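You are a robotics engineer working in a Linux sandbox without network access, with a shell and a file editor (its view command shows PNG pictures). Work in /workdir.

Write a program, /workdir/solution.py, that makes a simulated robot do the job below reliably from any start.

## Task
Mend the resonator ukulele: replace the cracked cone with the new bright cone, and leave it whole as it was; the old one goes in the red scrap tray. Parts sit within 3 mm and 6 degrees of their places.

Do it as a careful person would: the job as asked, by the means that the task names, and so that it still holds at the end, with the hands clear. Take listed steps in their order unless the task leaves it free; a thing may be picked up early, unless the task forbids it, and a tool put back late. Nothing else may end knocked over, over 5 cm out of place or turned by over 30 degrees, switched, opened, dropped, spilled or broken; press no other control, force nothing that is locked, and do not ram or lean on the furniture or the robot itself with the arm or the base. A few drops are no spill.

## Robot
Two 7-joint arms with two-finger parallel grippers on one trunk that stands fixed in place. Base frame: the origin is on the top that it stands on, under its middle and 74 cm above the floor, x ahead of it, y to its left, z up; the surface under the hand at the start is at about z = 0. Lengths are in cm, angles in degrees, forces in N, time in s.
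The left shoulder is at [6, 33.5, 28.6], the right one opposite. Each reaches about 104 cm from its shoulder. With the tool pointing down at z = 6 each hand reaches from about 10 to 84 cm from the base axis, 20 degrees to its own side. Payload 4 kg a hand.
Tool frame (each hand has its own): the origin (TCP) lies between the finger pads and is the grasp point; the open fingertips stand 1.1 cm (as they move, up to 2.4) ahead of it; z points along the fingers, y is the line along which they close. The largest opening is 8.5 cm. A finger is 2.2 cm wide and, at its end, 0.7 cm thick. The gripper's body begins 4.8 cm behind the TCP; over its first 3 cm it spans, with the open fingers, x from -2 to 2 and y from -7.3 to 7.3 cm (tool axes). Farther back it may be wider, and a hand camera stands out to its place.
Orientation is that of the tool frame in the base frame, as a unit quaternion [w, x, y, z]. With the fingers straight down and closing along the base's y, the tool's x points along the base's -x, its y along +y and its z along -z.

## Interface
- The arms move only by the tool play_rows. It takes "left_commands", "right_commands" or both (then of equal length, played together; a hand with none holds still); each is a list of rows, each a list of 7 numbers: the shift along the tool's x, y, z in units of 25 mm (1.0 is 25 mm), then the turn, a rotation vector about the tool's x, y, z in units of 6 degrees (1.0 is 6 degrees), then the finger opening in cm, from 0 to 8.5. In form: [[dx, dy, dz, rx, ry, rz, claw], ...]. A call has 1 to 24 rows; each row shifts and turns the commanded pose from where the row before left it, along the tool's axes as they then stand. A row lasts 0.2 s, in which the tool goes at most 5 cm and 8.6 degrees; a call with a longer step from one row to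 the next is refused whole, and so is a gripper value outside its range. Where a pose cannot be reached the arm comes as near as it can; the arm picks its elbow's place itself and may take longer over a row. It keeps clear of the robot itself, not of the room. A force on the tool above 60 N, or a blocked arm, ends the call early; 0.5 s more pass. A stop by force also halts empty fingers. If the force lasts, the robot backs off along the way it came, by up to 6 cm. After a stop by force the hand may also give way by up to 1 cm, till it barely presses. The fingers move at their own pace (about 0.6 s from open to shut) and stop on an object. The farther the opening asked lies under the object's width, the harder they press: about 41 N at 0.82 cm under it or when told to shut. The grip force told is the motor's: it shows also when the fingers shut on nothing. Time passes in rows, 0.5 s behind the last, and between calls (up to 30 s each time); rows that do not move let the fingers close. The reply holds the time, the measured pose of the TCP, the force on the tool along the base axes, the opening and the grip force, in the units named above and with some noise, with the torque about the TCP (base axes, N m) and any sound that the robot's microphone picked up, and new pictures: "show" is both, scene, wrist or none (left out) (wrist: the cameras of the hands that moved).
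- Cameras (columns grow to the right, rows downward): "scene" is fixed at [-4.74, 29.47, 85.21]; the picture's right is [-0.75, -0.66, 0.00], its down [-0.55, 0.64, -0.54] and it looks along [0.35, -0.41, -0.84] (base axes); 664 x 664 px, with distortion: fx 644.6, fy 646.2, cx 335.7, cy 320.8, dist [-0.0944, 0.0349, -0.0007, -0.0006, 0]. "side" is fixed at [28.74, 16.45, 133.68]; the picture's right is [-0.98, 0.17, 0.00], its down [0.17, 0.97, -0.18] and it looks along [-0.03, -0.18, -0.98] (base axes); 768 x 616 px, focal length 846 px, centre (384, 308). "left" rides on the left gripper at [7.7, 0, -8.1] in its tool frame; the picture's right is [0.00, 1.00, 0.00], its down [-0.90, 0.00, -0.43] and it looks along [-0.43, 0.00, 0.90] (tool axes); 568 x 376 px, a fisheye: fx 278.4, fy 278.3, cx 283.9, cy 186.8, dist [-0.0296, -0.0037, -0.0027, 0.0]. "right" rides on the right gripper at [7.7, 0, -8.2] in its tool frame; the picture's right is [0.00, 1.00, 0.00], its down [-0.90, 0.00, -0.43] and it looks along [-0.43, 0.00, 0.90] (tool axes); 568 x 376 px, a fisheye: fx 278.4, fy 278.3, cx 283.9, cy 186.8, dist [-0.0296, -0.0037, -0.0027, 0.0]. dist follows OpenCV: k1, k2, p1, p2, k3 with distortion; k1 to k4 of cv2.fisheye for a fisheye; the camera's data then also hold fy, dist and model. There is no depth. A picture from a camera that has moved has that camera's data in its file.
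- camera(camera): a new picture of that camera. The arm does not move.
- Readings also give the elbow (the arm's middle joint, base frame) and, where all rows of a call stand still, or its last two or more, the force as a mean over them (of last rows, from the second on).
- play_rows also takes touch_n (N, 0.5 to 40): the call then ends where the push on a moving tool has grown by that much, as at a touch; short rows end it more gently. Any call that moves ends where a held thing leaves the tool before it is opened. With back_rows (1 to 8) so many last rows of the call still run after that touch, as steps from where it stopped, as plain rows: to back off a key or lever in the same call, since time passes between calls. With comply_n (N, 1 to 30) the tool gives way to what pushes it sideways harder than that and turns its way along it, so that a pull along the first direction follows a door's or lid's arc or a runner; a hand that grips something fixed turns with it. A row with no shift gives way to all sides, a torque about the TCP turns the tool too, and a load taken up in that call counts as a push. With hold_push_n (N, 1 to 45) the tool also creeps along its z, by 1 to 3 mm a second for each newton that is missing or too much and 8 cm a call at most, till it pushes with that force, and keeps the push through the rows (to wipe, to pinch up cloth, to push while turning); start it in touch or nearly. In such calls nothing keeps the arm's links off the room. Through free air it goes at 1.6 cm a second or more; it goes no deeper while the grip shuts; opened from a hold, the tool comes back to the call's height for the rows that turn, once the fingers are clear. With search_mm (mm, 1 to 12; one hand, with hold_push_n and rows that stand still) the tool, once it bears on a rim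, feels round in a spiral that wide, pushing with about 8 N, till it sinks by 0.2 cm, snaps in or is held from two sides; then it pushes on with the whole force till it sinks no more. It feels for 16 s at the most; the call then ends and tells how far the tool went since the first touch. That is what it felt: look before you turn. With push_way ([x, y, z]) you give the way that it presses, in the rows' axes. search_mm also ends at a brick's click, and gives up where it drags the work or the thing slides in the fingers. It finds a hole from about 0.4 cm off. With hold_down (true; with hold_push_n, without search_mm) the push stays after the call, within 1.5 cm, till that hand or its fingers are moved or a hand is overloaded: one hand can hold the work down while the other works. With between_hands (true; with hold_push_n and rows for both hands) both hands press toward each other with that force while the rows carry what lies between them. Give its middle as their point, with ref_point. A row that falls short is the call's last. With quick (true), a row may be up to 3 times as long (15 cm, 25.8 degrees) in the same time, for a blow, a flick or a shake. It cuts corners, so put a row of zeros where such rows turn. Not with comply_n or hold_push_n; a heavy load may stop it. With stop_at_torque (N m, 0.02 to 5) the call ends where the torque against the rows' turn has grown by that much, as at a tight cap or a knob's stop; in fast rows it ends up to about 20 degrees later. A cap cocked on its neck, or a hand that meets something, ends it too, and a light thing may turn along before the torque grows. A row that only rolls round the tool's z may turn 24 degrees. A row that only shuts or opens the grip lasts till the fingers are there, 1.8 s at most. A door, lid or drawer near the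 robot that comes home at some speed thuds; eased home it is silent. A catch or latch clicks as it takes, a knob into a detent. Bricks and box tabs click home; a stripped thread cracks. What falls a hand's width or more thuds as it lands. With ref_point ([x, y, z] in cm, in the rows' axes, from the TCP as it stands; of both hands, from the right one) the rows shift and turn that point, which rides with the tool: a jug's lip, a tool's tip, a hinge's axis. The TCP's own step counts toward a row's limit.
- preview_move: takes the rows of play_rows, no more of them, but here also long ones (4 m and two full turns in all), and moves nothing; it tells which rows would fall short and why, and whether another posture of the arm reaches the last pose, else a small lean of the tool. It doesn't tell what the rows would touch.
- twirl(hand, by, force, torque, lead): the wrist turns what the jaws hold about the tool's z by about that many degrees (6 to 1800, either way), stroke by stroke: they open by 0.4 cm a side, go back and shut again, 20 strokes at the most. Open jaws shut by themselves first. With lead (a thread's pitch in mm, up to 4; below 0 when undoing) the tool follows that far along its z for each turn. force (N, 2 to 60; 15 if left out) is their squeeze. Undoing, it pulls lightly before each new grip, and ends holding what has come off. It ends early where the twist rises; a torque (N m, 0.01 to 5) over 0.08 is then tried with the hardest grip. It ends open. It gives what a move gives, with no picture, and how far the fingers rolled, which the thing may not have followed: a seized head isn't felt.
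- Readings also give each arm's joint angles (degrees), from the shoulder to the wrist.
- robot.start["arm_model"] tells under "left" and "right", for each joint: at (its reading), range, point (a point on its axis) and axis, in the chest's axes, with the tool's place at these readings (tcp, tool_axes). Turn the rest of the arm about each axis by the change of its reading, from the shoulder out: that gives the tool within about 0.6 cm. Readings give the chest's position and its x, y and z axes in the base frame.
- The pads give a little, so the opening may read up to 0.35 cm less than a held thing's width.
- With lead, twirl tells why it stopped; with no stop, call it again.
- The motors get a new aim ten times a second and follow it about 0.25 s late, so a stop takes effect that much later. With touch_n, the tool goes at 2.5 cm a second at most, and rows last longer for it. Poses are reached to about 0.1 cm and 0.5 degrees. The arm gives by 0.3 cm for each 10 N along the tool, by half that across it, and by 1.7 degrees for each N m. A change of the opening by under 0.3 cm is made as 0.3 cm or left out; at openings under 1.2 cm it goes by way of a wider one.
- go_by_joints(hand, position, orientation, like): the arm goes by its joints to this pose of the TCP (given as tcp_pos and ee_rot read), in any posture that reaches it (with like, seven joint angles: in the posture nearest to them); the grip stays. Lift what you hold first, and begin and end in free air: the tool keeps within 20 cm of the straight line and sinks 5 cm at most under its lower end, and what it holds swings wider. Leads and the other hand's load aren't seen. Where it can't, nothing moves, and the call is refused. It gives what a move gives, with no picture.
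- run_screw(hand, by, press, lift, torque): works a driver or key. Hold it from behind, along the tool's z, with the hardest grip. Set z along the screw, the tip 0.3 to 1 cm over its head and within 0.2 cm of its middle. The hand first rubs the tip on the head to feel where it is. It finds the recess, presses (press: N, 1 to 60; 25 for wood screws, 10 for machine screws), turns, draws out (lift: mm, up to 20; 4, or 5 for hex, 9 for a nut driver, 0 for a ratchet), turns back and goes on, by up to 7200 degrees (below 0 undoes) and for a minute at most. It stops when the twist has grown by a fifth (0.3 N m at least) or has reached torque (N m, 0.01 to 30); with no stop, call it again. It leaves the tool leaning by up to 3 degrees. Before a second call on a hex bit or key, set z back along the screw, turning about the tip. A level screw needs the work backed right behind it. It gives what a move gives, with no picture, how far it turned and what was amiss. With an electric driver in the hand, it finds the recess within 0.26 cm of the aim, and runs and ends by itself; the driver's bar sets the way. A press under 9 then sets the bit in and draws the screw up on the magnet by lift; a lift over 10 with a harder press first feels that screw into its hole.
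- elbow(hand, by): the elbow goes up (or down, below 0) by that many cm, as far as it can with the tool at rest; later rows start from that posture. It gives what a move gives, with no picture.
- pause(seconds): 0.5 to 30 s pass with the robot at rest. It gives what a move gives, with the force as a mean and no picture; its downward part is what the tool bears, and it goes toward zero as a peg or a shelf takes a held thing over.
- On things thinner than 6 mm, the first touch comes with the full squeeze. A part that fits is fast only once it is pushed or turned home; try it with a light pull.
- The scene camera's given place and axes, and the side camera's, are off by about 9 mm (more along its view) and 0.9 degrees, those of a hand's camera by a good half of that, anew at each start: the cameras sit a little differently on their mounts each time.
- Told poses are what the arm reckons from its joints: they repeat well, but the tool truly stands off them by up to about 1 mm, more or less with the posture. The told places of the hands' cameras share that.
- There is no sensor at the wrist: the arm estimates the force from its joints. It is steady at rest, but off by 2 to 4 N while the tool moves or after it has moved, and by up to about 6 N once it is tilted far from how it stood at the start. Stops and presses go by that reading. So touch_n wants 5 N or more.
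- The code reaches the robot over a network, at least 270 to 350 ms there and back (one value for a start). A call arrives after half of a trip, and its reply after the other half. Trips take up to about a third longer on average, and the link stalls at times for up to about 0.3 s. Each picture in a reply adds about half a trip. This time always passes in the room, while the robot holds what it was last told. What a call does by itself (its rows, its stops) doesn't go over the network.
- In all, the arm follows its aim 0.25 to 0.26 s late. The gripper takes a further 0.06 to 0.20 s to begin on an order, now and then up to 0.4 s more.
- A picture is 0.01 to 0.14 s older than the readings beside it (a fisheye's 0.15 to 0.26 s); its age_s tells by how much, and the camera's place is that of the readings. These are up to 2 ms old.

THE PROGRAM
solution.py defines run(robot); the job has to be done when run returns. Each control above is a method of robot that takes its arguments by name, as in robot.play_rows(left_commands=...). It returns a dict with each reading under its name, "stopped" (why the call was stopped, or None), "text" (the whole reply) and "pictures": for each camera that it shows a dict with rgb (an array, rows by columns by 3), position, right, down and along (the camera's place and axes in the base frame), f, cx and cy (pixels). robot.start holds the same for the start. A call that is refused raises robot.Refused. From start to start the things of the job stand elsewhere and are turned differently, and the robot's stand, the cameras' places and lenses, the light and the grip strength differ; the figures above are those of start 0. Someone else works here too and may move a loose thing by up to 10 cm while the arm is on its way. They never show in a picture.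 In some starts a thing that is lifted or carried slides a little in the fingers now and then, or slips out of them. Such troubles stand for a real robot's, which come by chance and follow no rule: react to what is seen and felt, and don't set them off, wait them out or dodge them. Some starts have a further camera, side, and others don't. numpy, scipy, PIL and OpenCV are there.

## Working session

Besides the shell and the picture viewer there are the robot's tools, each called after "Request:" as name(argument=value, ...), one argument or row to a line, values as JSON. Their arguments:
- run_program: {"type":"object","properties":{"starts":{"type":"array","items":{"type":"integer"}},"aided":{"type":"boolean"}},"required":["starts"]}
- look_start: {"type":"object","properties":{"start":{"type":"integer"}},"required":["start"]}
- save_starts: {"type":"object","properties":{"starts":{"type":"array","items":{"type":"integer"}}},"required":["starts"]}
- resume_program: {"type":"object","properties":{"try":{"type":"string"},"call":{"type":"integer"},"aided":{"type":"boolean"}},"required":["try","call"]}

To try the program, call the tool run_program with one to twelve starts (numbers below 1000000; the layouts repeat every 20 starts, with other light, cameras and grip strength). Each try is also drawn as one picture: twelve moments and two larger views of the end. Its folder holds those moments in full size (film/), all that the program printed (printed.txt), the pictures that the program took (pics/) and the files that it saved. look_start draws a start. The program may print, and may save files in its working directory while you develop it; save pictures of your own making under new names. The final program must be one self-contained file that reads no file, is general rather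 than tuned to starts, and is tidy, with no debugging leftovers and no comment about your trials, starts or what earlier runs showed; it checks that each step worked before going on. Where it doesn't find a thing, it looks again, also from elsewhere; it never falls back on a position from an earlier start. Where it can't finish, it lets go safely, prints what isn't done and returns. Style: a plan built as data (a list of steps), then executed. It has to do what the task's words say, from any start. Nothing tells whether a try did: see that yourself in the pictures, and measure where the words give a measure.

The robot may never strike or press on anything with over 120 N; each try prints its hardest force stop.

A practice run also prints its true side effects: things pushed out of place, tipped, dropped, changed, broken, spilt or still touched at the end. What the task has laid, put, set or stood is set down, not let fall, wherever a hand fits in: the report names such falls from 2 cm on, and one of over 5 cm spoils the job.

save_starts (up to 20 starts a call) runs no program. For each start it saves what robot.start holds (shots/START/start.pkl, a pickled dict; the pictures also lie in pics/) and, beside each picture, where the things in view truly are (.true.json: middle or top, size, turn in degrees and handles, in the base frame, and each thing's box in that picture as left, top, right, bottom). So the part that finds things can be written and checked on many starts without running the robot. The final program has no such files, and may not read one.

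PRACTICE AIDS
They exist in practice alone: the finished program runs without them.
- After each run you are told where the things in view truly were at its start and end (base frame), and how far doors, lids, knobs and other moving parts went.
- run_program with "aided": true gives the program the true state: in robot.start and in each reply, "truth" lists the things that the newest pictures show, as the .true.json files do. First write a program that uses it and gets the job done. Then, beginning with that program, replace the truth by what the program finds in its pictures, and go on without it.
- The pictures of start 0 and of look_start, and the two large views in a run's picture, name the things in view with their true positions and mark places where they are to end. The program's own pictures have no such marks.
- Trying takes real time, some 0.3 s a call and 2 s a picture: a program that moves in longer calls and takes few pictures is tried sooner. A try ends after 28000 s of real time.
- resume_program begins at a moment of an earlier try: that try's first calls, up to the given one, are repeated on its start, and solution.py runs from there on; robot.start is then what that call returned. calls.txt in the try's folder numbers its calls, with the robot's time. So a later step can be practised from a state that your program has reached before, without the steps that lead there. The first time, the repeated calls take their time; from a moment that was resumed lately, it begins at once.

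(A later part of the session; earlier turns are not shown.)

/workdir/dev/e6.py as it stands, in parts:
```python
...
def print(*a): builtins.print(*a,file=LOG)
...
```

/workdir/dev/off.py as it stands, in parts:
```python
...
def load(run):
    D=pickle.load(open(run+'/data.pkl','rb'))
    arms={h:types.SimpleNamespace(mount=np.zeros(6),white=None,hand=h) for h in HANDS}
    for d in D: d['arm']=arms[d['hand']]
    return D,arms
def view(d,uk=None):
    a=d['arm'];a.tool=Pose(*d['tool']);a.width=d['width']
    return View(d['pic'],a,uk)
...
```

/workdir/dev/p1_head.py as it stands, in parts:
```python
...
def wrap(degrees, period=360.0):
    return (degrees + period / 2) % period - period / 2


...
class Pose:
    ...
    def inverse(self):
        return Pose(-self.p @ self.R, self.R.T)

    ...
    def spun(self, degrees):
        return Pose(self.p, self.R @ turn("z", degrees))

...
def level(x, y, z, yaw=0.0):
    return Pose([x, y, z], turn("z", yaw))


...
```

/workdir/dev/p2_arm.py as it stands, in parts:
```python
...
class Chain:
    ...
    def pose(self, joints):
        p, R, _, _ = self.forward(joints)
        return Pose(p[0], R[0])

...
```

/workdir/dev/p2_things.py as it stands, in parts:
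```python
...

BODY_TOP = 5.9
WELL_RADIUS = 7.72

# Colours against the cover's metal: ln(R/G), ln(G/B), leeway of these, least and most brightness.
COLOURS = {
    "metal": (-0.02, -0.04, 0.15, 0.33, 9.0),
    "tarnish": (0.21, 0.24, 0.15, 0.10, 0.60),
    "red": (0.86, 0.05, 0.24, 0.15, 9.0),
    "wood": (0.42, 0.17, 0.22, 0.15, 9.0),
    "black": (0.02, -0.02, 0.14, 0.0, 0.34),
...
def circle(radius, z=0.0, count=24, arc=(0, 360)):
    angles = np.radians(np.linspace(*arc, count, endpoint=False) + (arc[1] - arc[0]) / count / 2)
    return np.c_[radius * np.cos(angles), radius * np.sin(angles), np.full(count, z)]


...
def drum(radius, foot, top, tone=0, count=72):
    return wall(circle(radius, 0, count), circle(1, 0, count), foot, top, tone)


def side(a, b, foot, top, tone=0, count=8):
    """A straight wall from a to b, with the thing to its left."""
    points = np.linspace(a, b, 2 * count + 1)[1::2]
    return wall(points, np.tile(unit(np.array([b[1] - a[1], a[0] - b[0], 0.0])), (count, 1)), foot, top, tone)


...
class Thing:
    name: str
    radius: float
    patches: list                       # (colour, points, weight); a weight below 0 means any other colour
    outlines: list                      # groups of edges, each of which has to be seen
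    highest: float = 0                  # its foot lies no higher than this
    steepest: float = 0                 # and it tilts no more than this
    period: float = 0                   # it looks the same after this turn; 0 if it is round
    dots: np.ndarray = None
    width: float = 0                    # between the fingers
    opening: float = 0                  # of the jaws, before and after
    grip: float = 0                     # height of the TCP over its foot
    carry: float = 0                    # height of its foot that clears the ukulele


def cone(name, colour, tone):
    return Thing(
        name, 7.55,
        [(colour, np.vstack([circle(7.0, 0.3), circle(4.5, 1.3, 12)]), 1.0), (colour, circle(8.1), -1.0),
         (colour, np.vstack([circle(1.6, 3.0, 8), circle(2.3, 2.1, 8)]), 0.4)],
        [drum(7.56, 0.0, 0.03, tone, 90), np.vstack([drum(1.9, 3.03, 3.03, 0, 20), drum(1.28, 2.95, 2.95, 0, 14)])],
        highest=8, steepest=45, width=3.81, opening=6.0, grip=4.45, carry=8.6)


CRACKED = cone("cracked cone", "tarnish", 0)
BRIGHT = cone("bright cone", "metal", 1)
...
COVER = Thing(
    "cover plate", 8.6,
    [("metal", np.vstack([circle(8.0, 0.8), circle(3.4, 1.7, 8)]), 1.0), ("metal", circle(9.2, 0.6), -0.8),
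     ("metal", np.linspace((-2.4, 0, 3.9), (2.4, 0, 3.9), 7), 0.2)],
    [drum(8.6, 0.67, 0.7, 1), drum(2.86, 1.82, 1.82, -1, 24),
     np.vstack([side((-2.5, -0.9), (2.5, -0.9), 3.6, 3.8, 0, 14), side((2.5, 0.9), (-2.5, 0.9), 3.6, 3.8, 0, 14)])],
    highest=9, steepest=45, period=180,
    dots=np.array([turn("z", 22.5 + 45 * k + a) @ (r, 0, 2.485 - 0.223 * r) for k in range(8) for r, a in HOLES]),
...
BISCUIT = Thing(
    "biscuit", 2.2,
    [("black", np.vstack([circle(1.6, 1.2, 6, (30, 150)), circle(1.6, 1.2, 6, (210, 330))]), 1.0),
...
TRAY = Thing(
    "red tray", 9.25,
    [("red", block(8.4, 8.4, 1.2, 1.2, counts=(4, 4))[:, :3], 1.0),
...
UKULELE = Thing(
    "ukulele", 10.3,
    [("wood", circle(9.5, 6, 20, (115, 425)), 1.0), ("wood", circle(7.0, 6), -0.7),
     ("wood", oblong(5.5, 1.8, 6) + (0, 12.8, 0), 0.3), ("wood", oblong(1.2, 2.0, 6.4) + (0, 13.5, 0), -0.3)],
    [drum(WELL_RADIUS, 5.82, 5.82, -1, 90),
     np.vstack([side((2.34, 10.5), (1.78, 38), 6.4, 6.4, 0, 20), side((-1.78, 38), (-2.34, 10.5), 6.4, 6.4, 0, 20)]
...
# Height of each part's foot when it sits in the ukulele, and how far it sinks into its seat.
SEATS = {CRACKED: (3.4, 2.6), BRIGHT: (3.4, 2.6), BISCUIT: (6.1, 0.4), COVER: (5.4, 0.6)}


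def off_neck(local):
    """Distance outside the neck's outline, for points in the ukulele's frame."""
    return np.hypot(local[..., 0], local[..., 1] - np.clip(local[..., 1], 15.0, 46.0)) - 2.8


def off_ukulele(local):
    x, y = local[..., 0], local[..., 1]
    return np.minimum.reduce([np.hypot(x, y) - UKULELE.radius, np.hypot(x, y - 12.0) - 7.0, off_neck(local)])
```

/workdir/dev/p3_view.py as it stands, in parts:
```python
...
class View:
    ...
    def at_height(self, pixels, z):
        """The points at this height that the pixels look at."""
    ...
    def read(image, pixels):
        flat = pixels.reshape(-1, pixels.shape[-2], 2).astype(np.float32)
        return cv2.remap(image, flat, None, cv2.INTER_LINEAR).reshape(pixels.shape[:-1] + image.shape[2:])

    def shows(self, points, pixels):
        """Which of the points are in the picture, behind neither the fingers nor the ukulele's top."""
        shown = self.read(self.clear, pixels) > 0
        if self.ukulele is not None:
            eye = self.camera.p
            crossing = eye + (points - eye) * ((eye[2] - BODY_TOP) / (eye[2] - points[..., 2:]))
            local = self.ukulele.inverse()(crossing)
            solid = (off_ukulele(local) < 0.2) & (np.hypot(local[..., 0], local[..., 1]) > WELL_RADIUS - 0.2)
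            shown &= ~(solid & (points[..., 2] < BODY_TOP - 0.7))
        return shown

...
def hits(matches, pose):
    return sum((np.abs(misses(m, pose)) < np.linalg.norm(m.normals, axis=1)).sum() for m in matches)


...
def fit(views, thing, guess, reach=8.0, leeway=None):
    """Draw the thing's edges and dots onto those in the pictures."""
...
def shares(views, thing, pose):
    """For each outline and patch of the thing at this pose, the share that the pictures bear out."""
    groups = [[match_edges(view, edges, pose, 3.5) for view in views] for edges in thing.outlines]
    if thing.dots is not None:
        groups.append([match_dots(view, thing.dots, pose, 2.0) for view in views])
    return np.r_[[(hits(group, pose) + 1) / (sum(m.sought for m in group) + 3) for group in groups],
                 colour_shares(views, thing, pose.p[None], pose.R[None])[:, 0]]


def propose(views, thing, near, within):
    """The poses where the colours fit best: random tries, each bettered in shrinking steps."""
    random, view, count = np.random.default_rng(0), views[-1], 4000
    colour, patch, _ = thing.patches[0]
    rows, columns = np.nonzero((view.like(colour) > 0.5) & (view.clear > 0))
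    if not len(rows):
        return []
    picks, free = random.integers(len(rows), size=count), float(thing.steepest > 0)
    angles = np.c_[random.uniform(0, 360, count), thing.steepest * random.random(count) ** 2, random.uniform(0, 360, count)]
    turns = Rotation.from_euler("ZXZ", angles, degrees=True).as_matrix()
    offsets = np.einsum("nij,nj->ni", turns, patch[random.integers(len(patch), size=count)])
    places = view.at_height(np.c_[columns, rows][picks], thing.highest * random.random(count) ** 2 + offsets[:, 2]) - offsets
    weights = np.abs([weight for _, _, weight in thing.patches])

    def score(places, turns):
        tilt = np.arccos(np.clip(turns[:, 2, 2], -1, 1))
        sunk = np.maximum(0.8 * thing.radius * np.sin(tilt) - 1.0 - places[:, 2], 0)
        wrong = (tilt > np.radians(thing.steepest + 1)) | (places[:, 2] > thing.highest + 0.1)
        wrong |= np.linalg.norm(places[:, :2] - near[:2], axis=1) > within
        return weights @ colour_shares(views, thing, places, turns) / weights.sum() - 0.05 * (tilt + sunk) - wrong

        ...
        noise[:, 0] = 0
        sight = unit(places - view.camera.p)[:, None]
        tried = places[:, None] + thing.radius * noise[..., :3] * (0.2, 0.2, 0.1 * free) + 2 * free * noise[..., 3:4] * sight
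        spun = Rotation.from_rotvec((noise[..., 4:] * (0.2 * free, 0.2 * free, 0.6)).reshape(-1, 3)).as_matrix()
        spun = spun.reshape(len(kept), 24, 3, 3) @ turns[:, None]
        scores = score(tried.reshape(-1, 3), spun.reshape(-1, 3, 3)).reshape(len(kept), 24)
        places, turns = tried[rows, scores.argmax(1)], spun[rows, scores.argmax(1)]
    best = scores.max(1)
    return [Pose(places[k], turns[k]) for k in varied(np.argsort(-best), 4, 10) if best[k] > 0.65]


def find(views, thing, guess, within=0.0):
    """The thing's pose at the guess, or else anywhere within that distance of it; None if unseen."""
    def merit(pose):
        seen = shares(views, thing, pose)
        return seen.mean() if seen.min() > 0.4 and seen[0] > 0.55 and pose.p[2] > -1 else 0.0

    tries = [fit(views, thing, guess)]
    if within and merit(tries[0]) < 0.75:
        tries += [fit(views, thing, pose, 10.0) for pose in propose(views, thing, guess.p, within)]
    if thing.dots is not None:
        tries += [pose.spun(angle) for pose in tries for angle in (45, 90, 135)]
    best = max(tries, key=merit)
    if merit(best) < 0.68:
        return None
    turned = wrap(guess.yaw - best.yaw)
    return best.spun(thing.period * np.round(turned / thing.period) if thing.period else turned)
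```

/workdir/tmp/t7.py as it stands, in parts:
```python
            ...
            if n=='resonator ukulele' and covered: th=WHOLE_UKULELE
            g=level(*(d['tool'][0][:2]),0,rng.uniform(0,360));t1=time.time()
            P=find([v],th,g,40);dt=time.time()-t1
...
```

View /workdir/tmp/a.png

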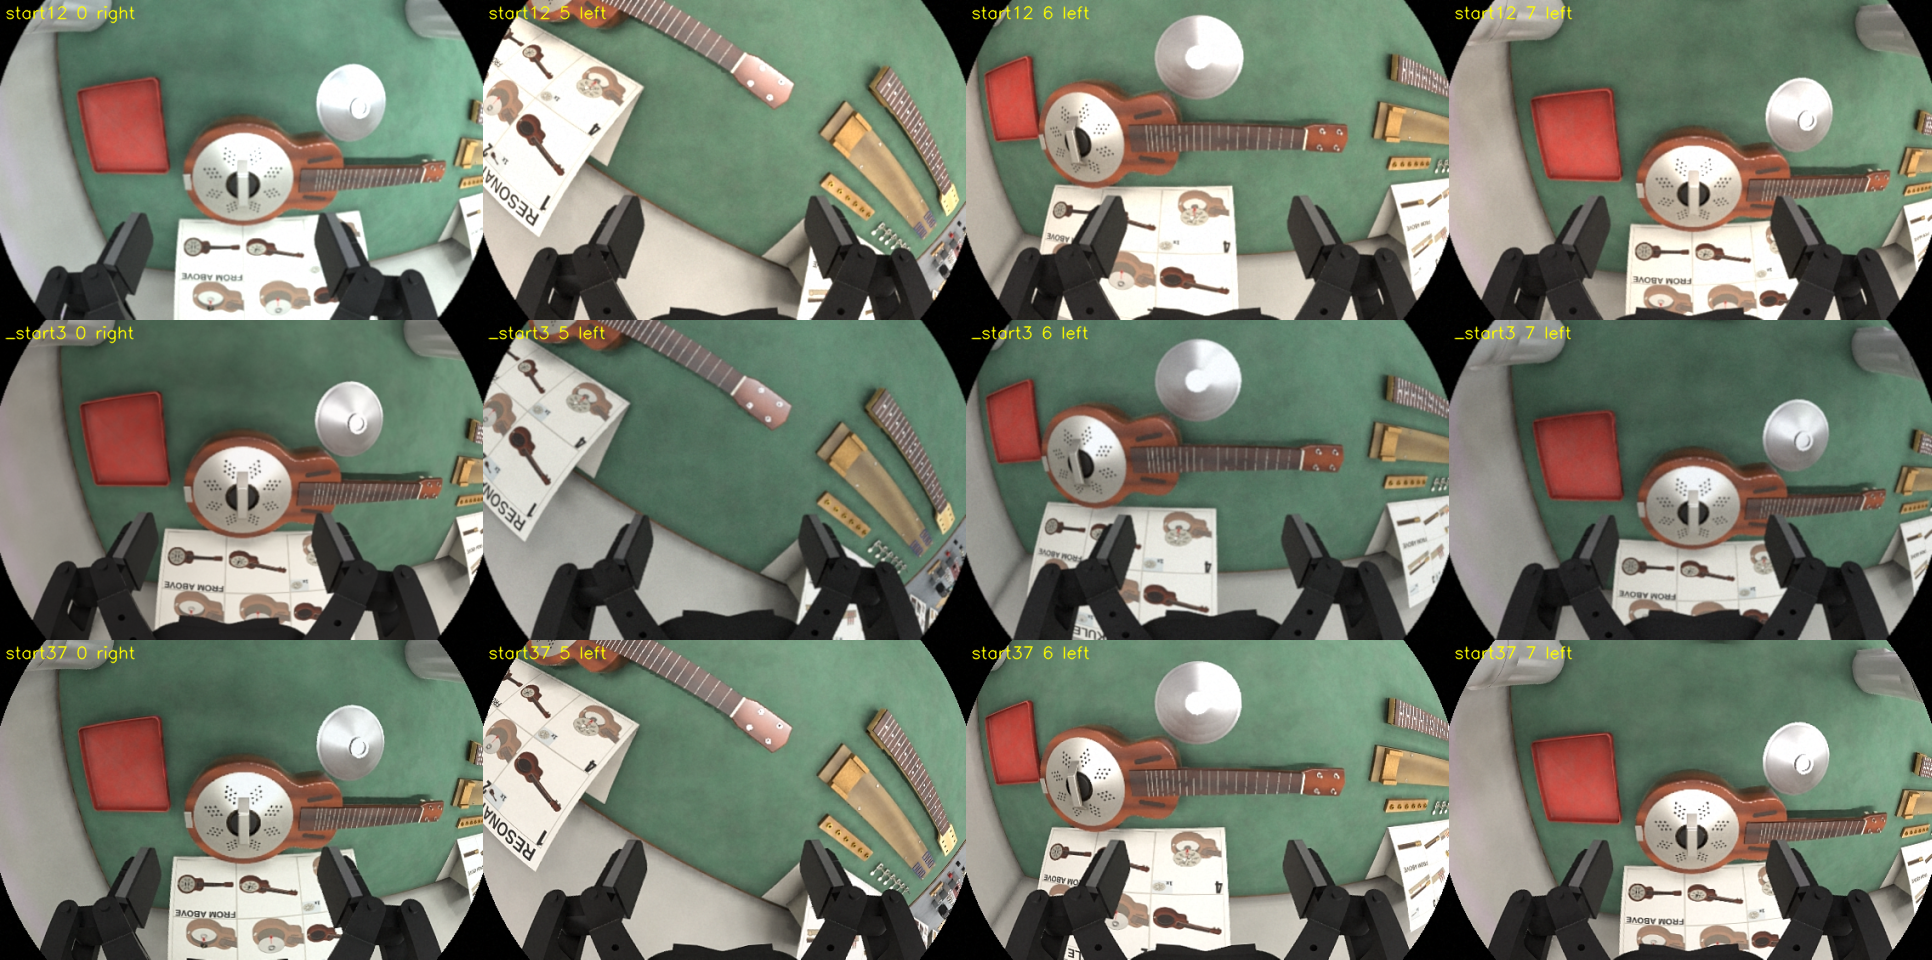

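```bash
cd /workdir && cat runs/008_start*/log.txt | grep -E "TEXT|TROUBLE" | cut -c1-260 | sed -E 's/[-0-9.]+/N/g' | sort | uniq -c | sort -rn | head -30; for s in 3 12 35 39; do echo == $s; grep -vE "TEXT" runs/008_start$s/log.txt | tail -12 | cut -c1-250; done; python3 - <<'E'
import pickle
st=pickle.load(open('/workdir/shots/0/start.pkl','rb'))
print(st.keys()); print(st['arm_model']['left'])
E
cat dev/e5.py
```

```text
     12    TEXT play_rows ['heard: pop']
      3    TEXT play_rows ['stopped in row N (left hand): the held thing left the tool; the commanded pose is now the measured one']
      2 TROUBLE the bridge biscuit left the fingers stopped in row N (left hand): the held thing left the tool; the commanded pose is now the measured one [N N N] [ N N   N ]
      1 TROUBLE the cover plate left the fingers stopped in row N (left hand): the held thing left the tool; the commanded pose is now the measured one [N N N] [ N N  N]
      1 TROUBLE the cover plate left the fingers stopped in row N (left hand): the held thing left the tool; the commanded pose is now the measured one [N N  N] [ N N  N]
      1    TEXT play_rows ['heard: thud', 'stopped in row N (left hand): the held thing left the tool; the commanded pose is now the measured one']
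== 3
  inhand via cover plate [ 0.03 -0.01  2.59] 0 0 1.75 65.2
  inhand over cover plate [ 0.06 -0.    2.56] 0 0 1.75 67.4
  inhand low cover plate [ 0.04 -0.03  2.58] 0 0 1.75 69.8
put cover plate True 0.03
  inhand down cover plate [ 0.03 -0.05  2.53] 0 0 1.75 73.9
grip bridge biscuit 0.41
  inhand shut bridge biscuit [ 0.03 -0.02  2.8 ] 0 1 0.41 91.3
  inhand up1 bridge biscuit [ 0.02 -0.08  2.87] 0 1 0.41 93.0
  inhand up bridge biscuit [0.03 0.01 2.79] 0 1 0.41 94.4
  inhand over bridge biscuit [ 0.04 -0.05  3.14] 0 1 0.41 97.0
TROUBLE the bridge biscuit left the fingers stopped in row 1 (left hand): the held thing left the tool; the commanded pose is now the measured one [24.32 -7.46 13.66] [ 23.85 -25.8   58.5 ]
{'bright cone': ([27.3, 16.5, 1.6], -90.0, 0), 'bridge biscuit': ([24.8, -6.3, 1.1], 109.0, 156), 'cover plate': ([54.9, 39.4, 2.0], -55.0, 0), 'cracked cone': ([39.8, -4.5, 5.0], -90.0, 0)}
== 12
  inhand shut bright cone [0.   0.09 2.98] 0 0 3.8 166.8
  inhand up1 bright cone [0.01 0.07 3.03] 0 0 3.8 168.2
  inhand up bright cone [0.08 0.08 2.96] 0 0 3.8 170.2
  inhand over bright cone [ 0.06 -0.    3.01] 0 0 3.8 173.5
  inhand low bright cone [-0.04  0.03  3.02] 0 1 3.8 175.1
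put bright cone True 0.07
  inhand down bright cone [0.01 0.03 2.97] 0 0 3.8 181.1
grip bridge biscuit 0.4
  inhand shut bridge biscuit [0.01 0.01 2.7 ] 0 0 0.4 211.0
  inhand up1 bridge biscuit [0.02 0.04 2.63] 0 0 0.4 212.4
TROUBLE the bridge biscuit left the fingers stopped in row 7 (left hand): the held thing left the tool; the commanded pose is now the measured one [24.32 -7.56 13.13] [ 23.85 -25.8   58.5 ]
{'bright cone': ([39.8, -4.4, 5.0], -90.0, 0), 'bridge biscuit': ([25.8, -1.4, 1.1], 52.0, 156), 'cover plate': ([54.9, 39.6, 2.0], -55.0, 0), 'cracked cone': ([31.3, -28.0, 2.0], -125.0, 0)}
== 35
grip cover plate 1.76
  inhand shut cover plate [ 0.02 -0.02  2.58] 0 0 1.76 56.8
  inhand up1 cover plate [0.   0.04 2.62] 0 0 1.76 58.2
TROUBLE the cover plate left the fingers stopped in row 3 (left hand): the held thing left the tool; the commanded pose is now the measured one [39.85 -4.46 14.57] [ 23.87 -25.83  58.53]
{'bright cone': ([27.3, 16.5, 1.6], -90.0, 0), 'bridge biscuit': ([39.8, -4.5, 7.2], -90.0, 0), 'cover plate': ([39.7, -4.5, 7.5], -90.0, 0), 'cracked cone': ([39.8, -4.5, 5.0], -90.0, 0)}
== 39
grip cover plate 1.77
  inhand shut cover plate [-0.04 -0.01  2.53] 0 0 1.77 60.9
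  inhand up1 cover plate [-0.04  0.05  2.55] 0 0 1.77 62.3
TROUBLE the cover plate left the fingers stopped in row 3 (left hand): the held thing left the tool; the commanded pose is now the measured one [39.77 -4.5  14.51] [ 23.89 -25.74  58.47]
{'bright cone': ([27.3, 16.5, 1.6], -90.0, 0), 'bridge biscuit': ([39.8, -4.5, 7.2], -90.0, 0), 'cover plate': ([39.7, -4.5, 7.5], -91.0, 0), 'cracked cone': ([39.8, -4.5, 5.0], -90.0, 0)}
dict_keys(['stopped', 'text', 't', 'left_tcp_pos', 'left_ee_rot', 'left_contact_force', 'left_torque', 'left_grip_width', 'left_finger_force', 'left_joint angles', 'left_elbow', 'right_tcp_pos', 'right_ee_rot', 'right_contact_force', 'right_torque', 'right_grip_width', 'right_finger_force', 'right_joint angles', 'right_elbow', 'chest position', 'chest axes', 'pictures', 'arm_model'])
{'at': [2.11, 21.58, -34.76, 91.2, 12.96, 71.26, 140.85], 'range': [[-175.0, 175.0], [-126.0, 126.0], [-175.0, 175.0], [2.0, 145.0], [-175.0, 175.0], [-117.0, 117.0], [-175.0, 175.0]], 'point': [[6.0, 33.0, -12.83], [6.02, 33.54, 0.0], [13.78, 33.89, 19.57], [21.15, 33.09, 39.26], [36.1, 20.13, 32.7], [43.87, 13.78, 29.29], [43.89, 13.81, 12.54]], 'axis': [[0.0, 0.0, -1.0], [0.0369, 0.9993, 0.0], [0.3675, -0.0136, 0.9299], [0.5602, 0.8014, -0.2097], [0.7345, -0.5975, -0.3216], [0.6318, 0.7752, 0.0026], [0.0014, 0.0023, -1.0]], 'slides': [False, False, False, False, False, False, False], 'tcp': [43.9, 13.84, -1.66], 'tool_axes': [[-1.0, 0.0005, -0.0014], [0.0005, 1.0, 0.0023], [0.0014, 0.0023, -1.0]]}
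class View:
    def __init__(self, pic, mount): self.pic = pic
class Rig:
    def __init__(s, robot):
        s.robot = robot; s.reply = robot.start
        s.arms = {h: Arm(s, h) for h in HANDS}
def run(robot):
    rig = Rig(robot); L, R = rig.arms['left'], rig.arms['right']
    def say(tag):
        r = rig.reply
        extra = [l[:150] for l in r['text'].split('\n') if not l.startswith(('left', 'right', 'chest', 't:', 'taken'))]
        T = {t['name']: t for t in r['truth'] if 'centre' in t}
        print(tag, L.tool.p, L.read('contact_force'), L.read('grip_width'), [(T[n]['centre'], T[n]['tilt']) for n in ('cover plate', 'resonator ukulele') if n in T], extra, [k for k in r if not k.startswith(('left','right','chest')) and k not in ('text','truth','pictures','t','stopped')])
    W = np.array([39.8, -4.5])
    R.swing(REST_JOINTS); L.glide(hand_down([*W, 14.5])); L.look(); L.jaws(4)
    L.move(hand_down([*W, 10.1]), 1); say('at'); L.jaws(0); say('shut')
    for z in (10.2, 10.3, 10.4, 10.6, 10.8, 11.2):
        L.move(hand_down([*W, z]), 0.1); say('pull')
    L.move(hand_down([*W, 9.6]), 0.1, touch=6); say('touch')
    for f in (8, 14, 20, 28):
        L.play([[0, 0, 0, 0, 0, 0, 0]] * 8, hold_push_n=f); say(f'push {f}')
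    L.aim = L.tool
    for dz in (0.1, 0.1, 0.1, 0.1, 0.2):
        L.move(L.aim.shifted([0, 0, dz]), 0.1); say('pull')
```

```bash
cd /workdir && python3 - <<'E'
import re
s=open('dev/p2_things.py').read()
s=s.replace('''    "metal": (-0.02, -0.04, 0.15, 0.33, 9.0),''','''    "metal": (-0.02, -0.04, 0.15, 0.26, 9.0),''')
s=s.replace('''    "wood": (0.42, 0.17, 0.22, 0.15, 9.0),''','''    "wood": (0.40, 0.10, 0.27, 0.15, 9.0),''')
s=s.replace('''    radius: float
    patches''','''    radius: float
    height: float
    patches''')
s=s.replace("name, 7.55,\n","name, 7.55, 3.1,\n").replace('"cover plate", 8.6,','"cover plate", 8.6, 3.9,').replace('"biscuit", 2.2,','"biscuit", 2.2, 2.2,').replace('"red tray", 9.25,','"red tray", 9.25, 2.0,').replace('"ukulele", 10.3,','"ukulele", 10.3, 6.7,')
s=s.replace('''     ("metal", np.linspace((-2.4, 0, 3.9), (2.4, 0, 3.9), 7), 0.2)],
    [drum(8.6, 0.67, 0.7, 1), drum(2.86, 1.82, 1.82, -1, 24),
     np.vstack([side((-2.5, -0.9), (2.5, -0.9), 3.6, 3.8, 0, 14), side((2.5, 0.9), (-2.5, 0.9), 3.6, 3.8, 0, 14)])],''','''     ("metal", np.linspace((-2.4, 0, 3.9), (2.4, 0, 3.9), 7), 0.2)],
    [drum(8.6, 0.67, 0.7, 1),
     np.vstack([drum(2.86, 1.82, 1.82, -1, 32),
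                side((-2.5, -0.9), (2.5, -0.9), 3.6, 3.8, 0, 14), side((2.5, 0.9), (-2.5, 0.9), 3.6, 3.8, 0, 14)])],''')
s=s[:s.index('def off_neck')]+'''def off_body(local):
    """Distance outside the body's outline, for points in the ukulele's frame."""
    x, y = local[..., 0], local[..., 1]
    return np.minimum(np.hypot(x, y) - UKULELE.radius, np.hypot(x, y - 12.0) - 7.0)


def off_neck(local):
    return np.hypot(local[..., 0], local[..., 1] - np.clip(local[..., 1], 15.0, 46.0)) - 2.8


def off_wood(local):
    """Distance outside the ukulele's top, which has the well as a hole."""
    return np.maximum(np.minimum(off_body(local), off_neck(local)), WELL_RADIUS - np.hypot(local[..., 0], local[..., 1]))
'''
open('dev/p2_things.py','w').write(s)
s=open('dev/p3_view.py').read()
s=s.replace('''            local = self.ukulele.inverse()(crossing)
            solid = (off_ukulele(local) < 0.2) & (np.hypot(local[..., 0], local[..., 1]) > WELL_RADIUS - 0.2)
            shown &= ~(solid & (points[..., 2] < BODY_TOP - 0.7))
''','''            shown &= (off_wood(self.ukulele.inverse()(crossing)) > 0.2) | (points[..., 2] > BODY_TOP - 0.7)
''')
s=s.replace("[(hits(group, pose) + 1) / (sum(m.sought for m in group) + 3)","[(hits(group, pose) + 1.5) / (sum(m.sought for m in group) + 3)")
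s=s.replace("def propose(views, thing, near, within):","def propose(views, thing, guess, within):")
s=s.replace('''    angles = np.c_[random.uniform(0, 360, count), thing.steepest * random.random(count) ** 2, random.uniform(0, 360, count)]
    turns = Rotation.from_euler("ZXZ", angles, degrees=True).as_matrix()
''','''    heading, spin = random.uniform(-180, 180, (2, count)) * (1.0 if free else 0.25)
    angles = np.c_[heading, thing.steepest * random.random(count) ** 2, guess.yaw + spin - heading]
    turns = Rotation.from_euler("ZXZ", angles, degrees=True).as_matrix()
''')
s=s.replace("places[:, :2] - near[:2]","places[:, :2] - guess.p[:2]").replace("if best[k] > 0.65]","if best[k] > 0.6]")
s=s[:s.index('def find(')]+'''def possible(view, thing, pose):
    """False for a part that would lie inside the table or the body, or for a cone with the plate's holes."""
    rim, ground = pose(circle(thing.radius - 0.7, 0.5)), 0.0
    if view.ukulele is not None and thing.steepest:
        local = view.ukulele.inverse()(rim)
        ground = (off_body(local) < 0) * np.where(off_wood(local) < -0.3, BODY_TOP, WELL_FLOOR)
    holes = np.linalg.norm(view.at_height(view.spots, pose.p[2] + 1.0) - pose.p, axis=1) < thing.radius - 0.5
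    return (rim[:, 2] > ground - 0.7).all() and not (thing is BRIGHT and holes.sum() > 25)


def find(views, thing, guess, within=0.0, leeway=None):
    """The thing's pose at the guess, or else anywhere within that distance of it; None if unseen."""
    def merit(pose):
        seen = shares(views, thing, pose)
        return seen.mean() if seen.min() > 0.3 and seen[0] > 0.5 and possible(views[-1], thing, pose) else 0.0

    tries = [fit(views, thing, guess, leeway=leeway)]
    if within and merit(tries[0]) < 0.8:
        tries += [fit(views, thing, pose, 10.0) for pose in propose(views, thing, guess, within)]
    if thing.dots is not None:
        tries += [pose.spun(angle) for pose in tries for angle in (45, 90, 135)]
    best = max(tries, key=merit)
    if merit(best) < 0.68:
        return None
    turned = wrap(guess.yaw - best.yaw)
    return best.spun(thing.period * np.round(turned / thing.period) if thing.period else turned)
'''
open('dev/p3_view.py','w').write(s)
s=open('dev/p2_things.py').read()
s=s.replace("BODY_TOP = 5.9\n","BODY_TOP = 5.9\nWELL_FLOOR = 3.4\n").replace("SEATS = {CRACKED: (3.4, 2.6), BRIGHT: (3.4, 2.6),","SEATS = {CRACKED: (WELL_FLOOR, 2.6), BRIGHT: (WELL_FLOOR, 2.6),")
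open('dev/p2_things.py','w').write(s)
s=open('tmp/t7.py').read()
s=s.replace("g=level(*(d['tool'][0][:2]),0,rng.uniform(0,360))","g=level(*(d['tool'][0][:2]),0,rng.uniform(0,360) if n[:3]!='res' else rng.uniform(-30,30))")
open('tmp/t7.py','w').write(s)
E
(OMP_NUM_THREADS=1 python3 tmp/t7.py 0 > tmp/o0.txt 2>&1 & OMP_NUM_THREADS=1 python3 tmp/t7.py 1 > tmp/o1.txt 2>&1; wait); cat tmp/o0.txt tmp/o1.txt | cut -c1-220
```

```text
_start12 21 laid bridge biscuit cracked cone poor WRONG (array([33.46, -5.29,  7.12]), 4, array([0.93, 0.42, 0.57, 0.73, 0.82])) [39.8 -4.5  3.4] [0.91 0.91 0.76 0.66 0.77] 0.3
_start12 22 tray resonator ukulele clear none None [39.8 -4.5  0. ] [0.9  0.5  0.95 0.6  0.5  0.5 ] 0.3
_start12 40 trouble resonator ukulele clear none None [39.8 -4.5  0. ] [0.5  0.19 0.65 0.86 0.   0.21] 0.4
_start21 17 hover bridge biscuit cracked cone clear none None [39.8 -9.5  3.4] [0.94 0.28 0.99 0.88 0.25] 0.4
_start21 17 hover bridge biscuit resonator ukulele clear none None [39.8 -9.5  0. ] [0.98 0.95 0.65 0.77 0.97 0.56] 0.4
_start21 22 tray resonator ukulele clear none None [39.8 -9.5  0. ] [0.88 0.5  0.9  0.63 0.5  0.5 ] 0.4
_start21 27 laid cracked cone resonator ukulele clear none None [39.8 -9.5  0. ] [0.97 0.5  0.8  0.59 0.5  0.5 ] 0.4
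_start21 34 laid bright cone bright cone clear none None [39.8 -9.4  3.4] [0.87 0.82 0.46 0.93 0.99] 0.4
_start21 36 cup resonator ukulele clear none None [39.8 -9.5  0. ] [0.98 0.89 0.68 0.95 0.95 0.57] 0.4
_start27 16 laid cover plate bridge biscuit poor WRONG (array([57.1 , 67.51,  0.13]), 24, array([0.76, 0.5 , 0.81, 0.83, 0.5 ])) [39.8 -4.5  6.1] [0.5 0.5 0.5 0.5 0.5] 0.4
_start27 21 laid bridge biscuit cracked cone poor WRONG (array([33.4 , -5.13,  6.9 ]), 5, array([0.88, 0.34, 0.69, 0.83, 0.86])) [39.8 -4.5  3.4] [0.92 0.91 0.75 0.69 0.81] 0.4
_start27 22 tray resonator ukulele clear none None [39.8 -4.5  0. ] [0.89 0.7  0.84 0.82 0.24 0.5 ] 0.4
_start27 23 hover cracked cone resonator ukulele clear none None [39.8 -4.5  0. ] [0.97 0.96 0.69 0.83 1.   0.52] 0.4
_start27 27 laid cracked cone resonator ukulele clear none None [39.8 -4.5  0. ] [0.97 0.5  0.78 0.75 0.5  0.5 ] 0.4
_start30 22 tray bridge biscuit clear none None [ 14.3 -12.5   0. ] [0.9  0.53 0.   0.95 0.31] 0.4
_start30 30 hover bright cone cracked cone poor WRONG (array([ 19.14, -28.71,   3.08]), 4, array([0.82, 0.5 , 0.73, 0.88, 0.5 ])) [ 21.3 -33.1   0.4] [0.88 0.5  0.64 0.9  0.59] 0.4
_start35 6 survey red scrap tray poor WRONG (array([ 31.51, -24.37,  -0.  ]), 0, array([0.7 , 0.75, 0.71])) [ 31.3 -28.    0. ] [0.89 1.   0.99] 0.3
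_start39 9 cal cover plate clear none None [39.8 -4.5  5.4] [0.98 0.9  0.99 0.98 0.9  0.86] 0.7
('bridge biscuit', 'clear') {'none': 1, 'ok': 8}
('bridge biscuit', 'poor') {'none': 55, 'ok': 3, 'WRONG': 1}
('bright cone', 'clear') {'none': 1, 'ok': 26}
('bright cone', 'poor') {'none': 24, 'ok': 18}
('cover plate', 'clear') {'none': 1, 'ok': 28}
('cover plate', 'poor') {'none': 34, 'ok': 6}
('cracked cone', 'clear') {'none': 1, 'ok': 12}
('cracked cone', 'poor') {'none': 41, 'WRONG': 3, 'ok': 12}
('red scrap tray', 'clear') {'ok': 23}
('red scrap tray', 'poor') {'none': 21, 'ok': 24, 'WRONG': 1}
('resonator ukulele', 'clear') {'none': 9, 'ok': 11}
('resonator ukulele', 'poor') {'none': 26, 'ok': 21, 'rough': 2}
166.27383875846863
cover plateFalse [0.87 0.47 0.52 0.86 0.71 0.86] [0.98 0.82 0.81 1.   0.93 1.  ]
bright coneFalse [0.81 0.39 0.46 0.73 0.96] [0.98 0.69 1.   0.96 1.  ]
red trayTrue [0.67 0.97 0.92] [0.86 1.   1.  ]
biscuitFalse [0.52 0.53 0.   0.95 0.31] [0.9  0.86 1.   1.   1.  ]
cracked coneFalse [0.94 0.28 0.76 0.79 0.25] [0.98 0.91 0.93 0.98 0.99]
ukuleleFalse [0.5  0.19 0.58 0.59 0.   0.21] [0.97 0.94 0.68 0.9  0.95 0.49]
red trayFalse [0.73 0.98 0.94] [0.91 0.99 0.96]
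_start16 3 cal cover plate clear none None [39.8 -4.5  5.4] [0.98 0.83 0.99 0.99 0.9  1.  ] 0.6
_start16 22 tray resonator ukulele clear none None [39.8 -4.5  0. ] [0.87 0.56 0.92 0.72 0.24 0.5 ] 0.4
_start16 32 hover bright cone bridge biscuit poor WRONG (array([23.59, -4.21,  2.32]), 24, array([0.61, 0.95, 0.72, 0.92, 0.94])) [24.3 -7.4  0. ] [0.51 0.94 0.54 0.95 0.97] 0.4
_start16 37 cup resonator ukulele clear none None [39.8 -4.5  0. ] [0.98 0.95 0.68 1.   1.   0.44] 0.3
_start24 5 survey bridge biscuit poor WRONG (array([62.56, 69.85,  5.28]), 11, array([0.8 , 0.83, 0.81, 0.52, 0.5 ])) [39.8 -4.5  6.1] [0.5 0.5 0.5 0.5 0.5] 0.4
_start24 6 survey red scrap tray poor WRONG (array([ 31.45, -24.41,   0.  ]), 0, array([0.66, 0.75, 0.71])) [ 31.3 -28.    0. ] [0.93 1.   0.99] 0.3
_start24 7 survey cover plate clear none None [39.8 -4.5  5.4] [0.98 0.82 0.74 1.   0.94 1.  ] 0.8
_start24 28 well resonator ukulele clear none None [39.8 -4.5  0. ] [0.98 0.92 0.68 0.94 1.   0.49] 0.5
_start24 35 cup resonator ukulele clear none None [39.8 -4.5  0. ] [0.98 0.98 0.64 1.   1.   0.5 ] 0.5
_start24 41 laid bridge biscuit bright cone clear WRONG (array([52.06, 34.18,  3.37]), 0, array([0.91, 0.34, 0.87, 0.89, 0.65])) [39.9 -4.6  3.4] [0.98 0.18 0.8  0.87 0.25] 0.4
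8_start3 6 survey red scrap tray clear none None [ 31.3 -28.    0. ] [0.93 1.   0.99] 0.3
8_start3 21 trouble cracked cone clear rough (array([38.74, -5.16,  7.11]), 5, array([0.51, 0.5 , 0.56, 1.  , 0.98])) [39.8 -4.5  3.4] [0.46 0.72 0.69 0.76 0.99] 0.2
8_start3 21 trouble resonator ukulele clear none None [39.8 -4.5  0. ] [0.72 0.25 0.7  0.65 0.5  1.  ] 0.4
_start33 27 laid cracked cone resonator ukulele clear none None [39.8 -9.5  0. ] [0.97 0.5  0.8  0.63 0.5  0.5 ] 0.4
_start37 27 laid cracked cone resonator ukulele clear none None [39.8 -4.5  0. ] [0.97 0.5  0.8  0.71 0.5  0.5 ] 0.4
_start37 30 hover bright cone cracked cone poor WRONG (array([ 27.15, -18.95,   5.76]), 6, array([0.86, 0.5 , 0.71, 0.85, 0.5 ])) [ 31.3 -28.1   0.4] [0.82 0.5  0.66 0.88 0.5 ] 0.4
_start37 36 cup resonator ukulele clear none None [39.8 -4.5  0. ] [0.96 0.95 0.67 0.97 0.95 0.43] 0.4
_start37 41 laid bridge biscuit bright cone clear WRONG (array([52.03, 34.25,  3.35]), 0, array([0.91, 0.33, 0.86, 0.88, 0.78])) [39.9 -4.4  3.4] [0.98 0.07 0.88 0.88 0.36] 0.4
8_start8 17 hover bridge biscuit cracked cone clear none None [39.8 -4.5  3.4] [0.97 0.09 1.   0.9  0.25] 0.3
8_start8 34 laid bright cone resonator ukulele clear none None [39.8 -4.5  0. ] [0.98 0.96 0.63 0.98 1.   0.42] 0.4
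8_start8 41 laid bridge biscuit bright cone clear WRONG (array([51.41, 33.5 ,  3.56]), 1, array([0.9 , 0.38, 0.82, 0.89, 0.67])) [39.8 -4.5  3.4] [0.98 0.04 0.88 0.88 0.29] 0.4
('bridge biscuit', 'clear') {'ok': 11}
('bridge biscuit', 'poor') {'none': 63, 'rough': 1, 'ok': 2, 'WRONG': 2}
('bright cone', 'clear') {'ok': 31, 'WRONG': 3}
('bright cone', 'poor') {'none': 30, 'ok': 16}
('cover plate', 'clear') {'none': 2, 'ok': 36}
('cover plate', 'poor') {'none': 38, 'ok': 4}
('cracked cone', 'clear') {'rough': 1, 'none': 1, 'ok': 11}
('cracked cone', 'poor') {'none': 51, 'ok': 15, 'WRONG': 1}
('red scrap tray', 'clear') {'none': 1, 'ok': 27}
('red scrap tray', 'poor') {'none': 26, 'ok': 25, 'WRONG': 1}
('resonator ukulele', 'clear') {'none': 9, 'ok': 13}
('resonator ukulele', 'poor') {'none': 29, 'rough': 1, 'ok': 28}
188.7155077457428
cover plateFalse [0.85 0.58 0.62 0.97 0.71 0.86] [0.98 0.82 0.99 0.99 0.93 1.  ]
bright coneFalse [0.82 0.04 0.8  0.87 0.25] [0.98 0.69 1.   0.96 1.  ]
red trayTrue [0.69 0.97 0.92] [0.89 1.   1.  ]
biscuitFalse [0.58 0.53 0.5  0.79 0.82] [0.93 0.95 1.   1.   1.  ]
cracked coneFalse [0.46 0.09 0.69 0.76 0.25] [0.98 0.91 0.92 1.   1.  ]
ukuleleFalse [0.72 0.25 0.56 0.63 0.24 0.32] [0.98 0.94 0.65 0.94 1.   0.45]
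red trayFalse [0.7  0.97 0.92] [0.9  0.99 0.94]
```

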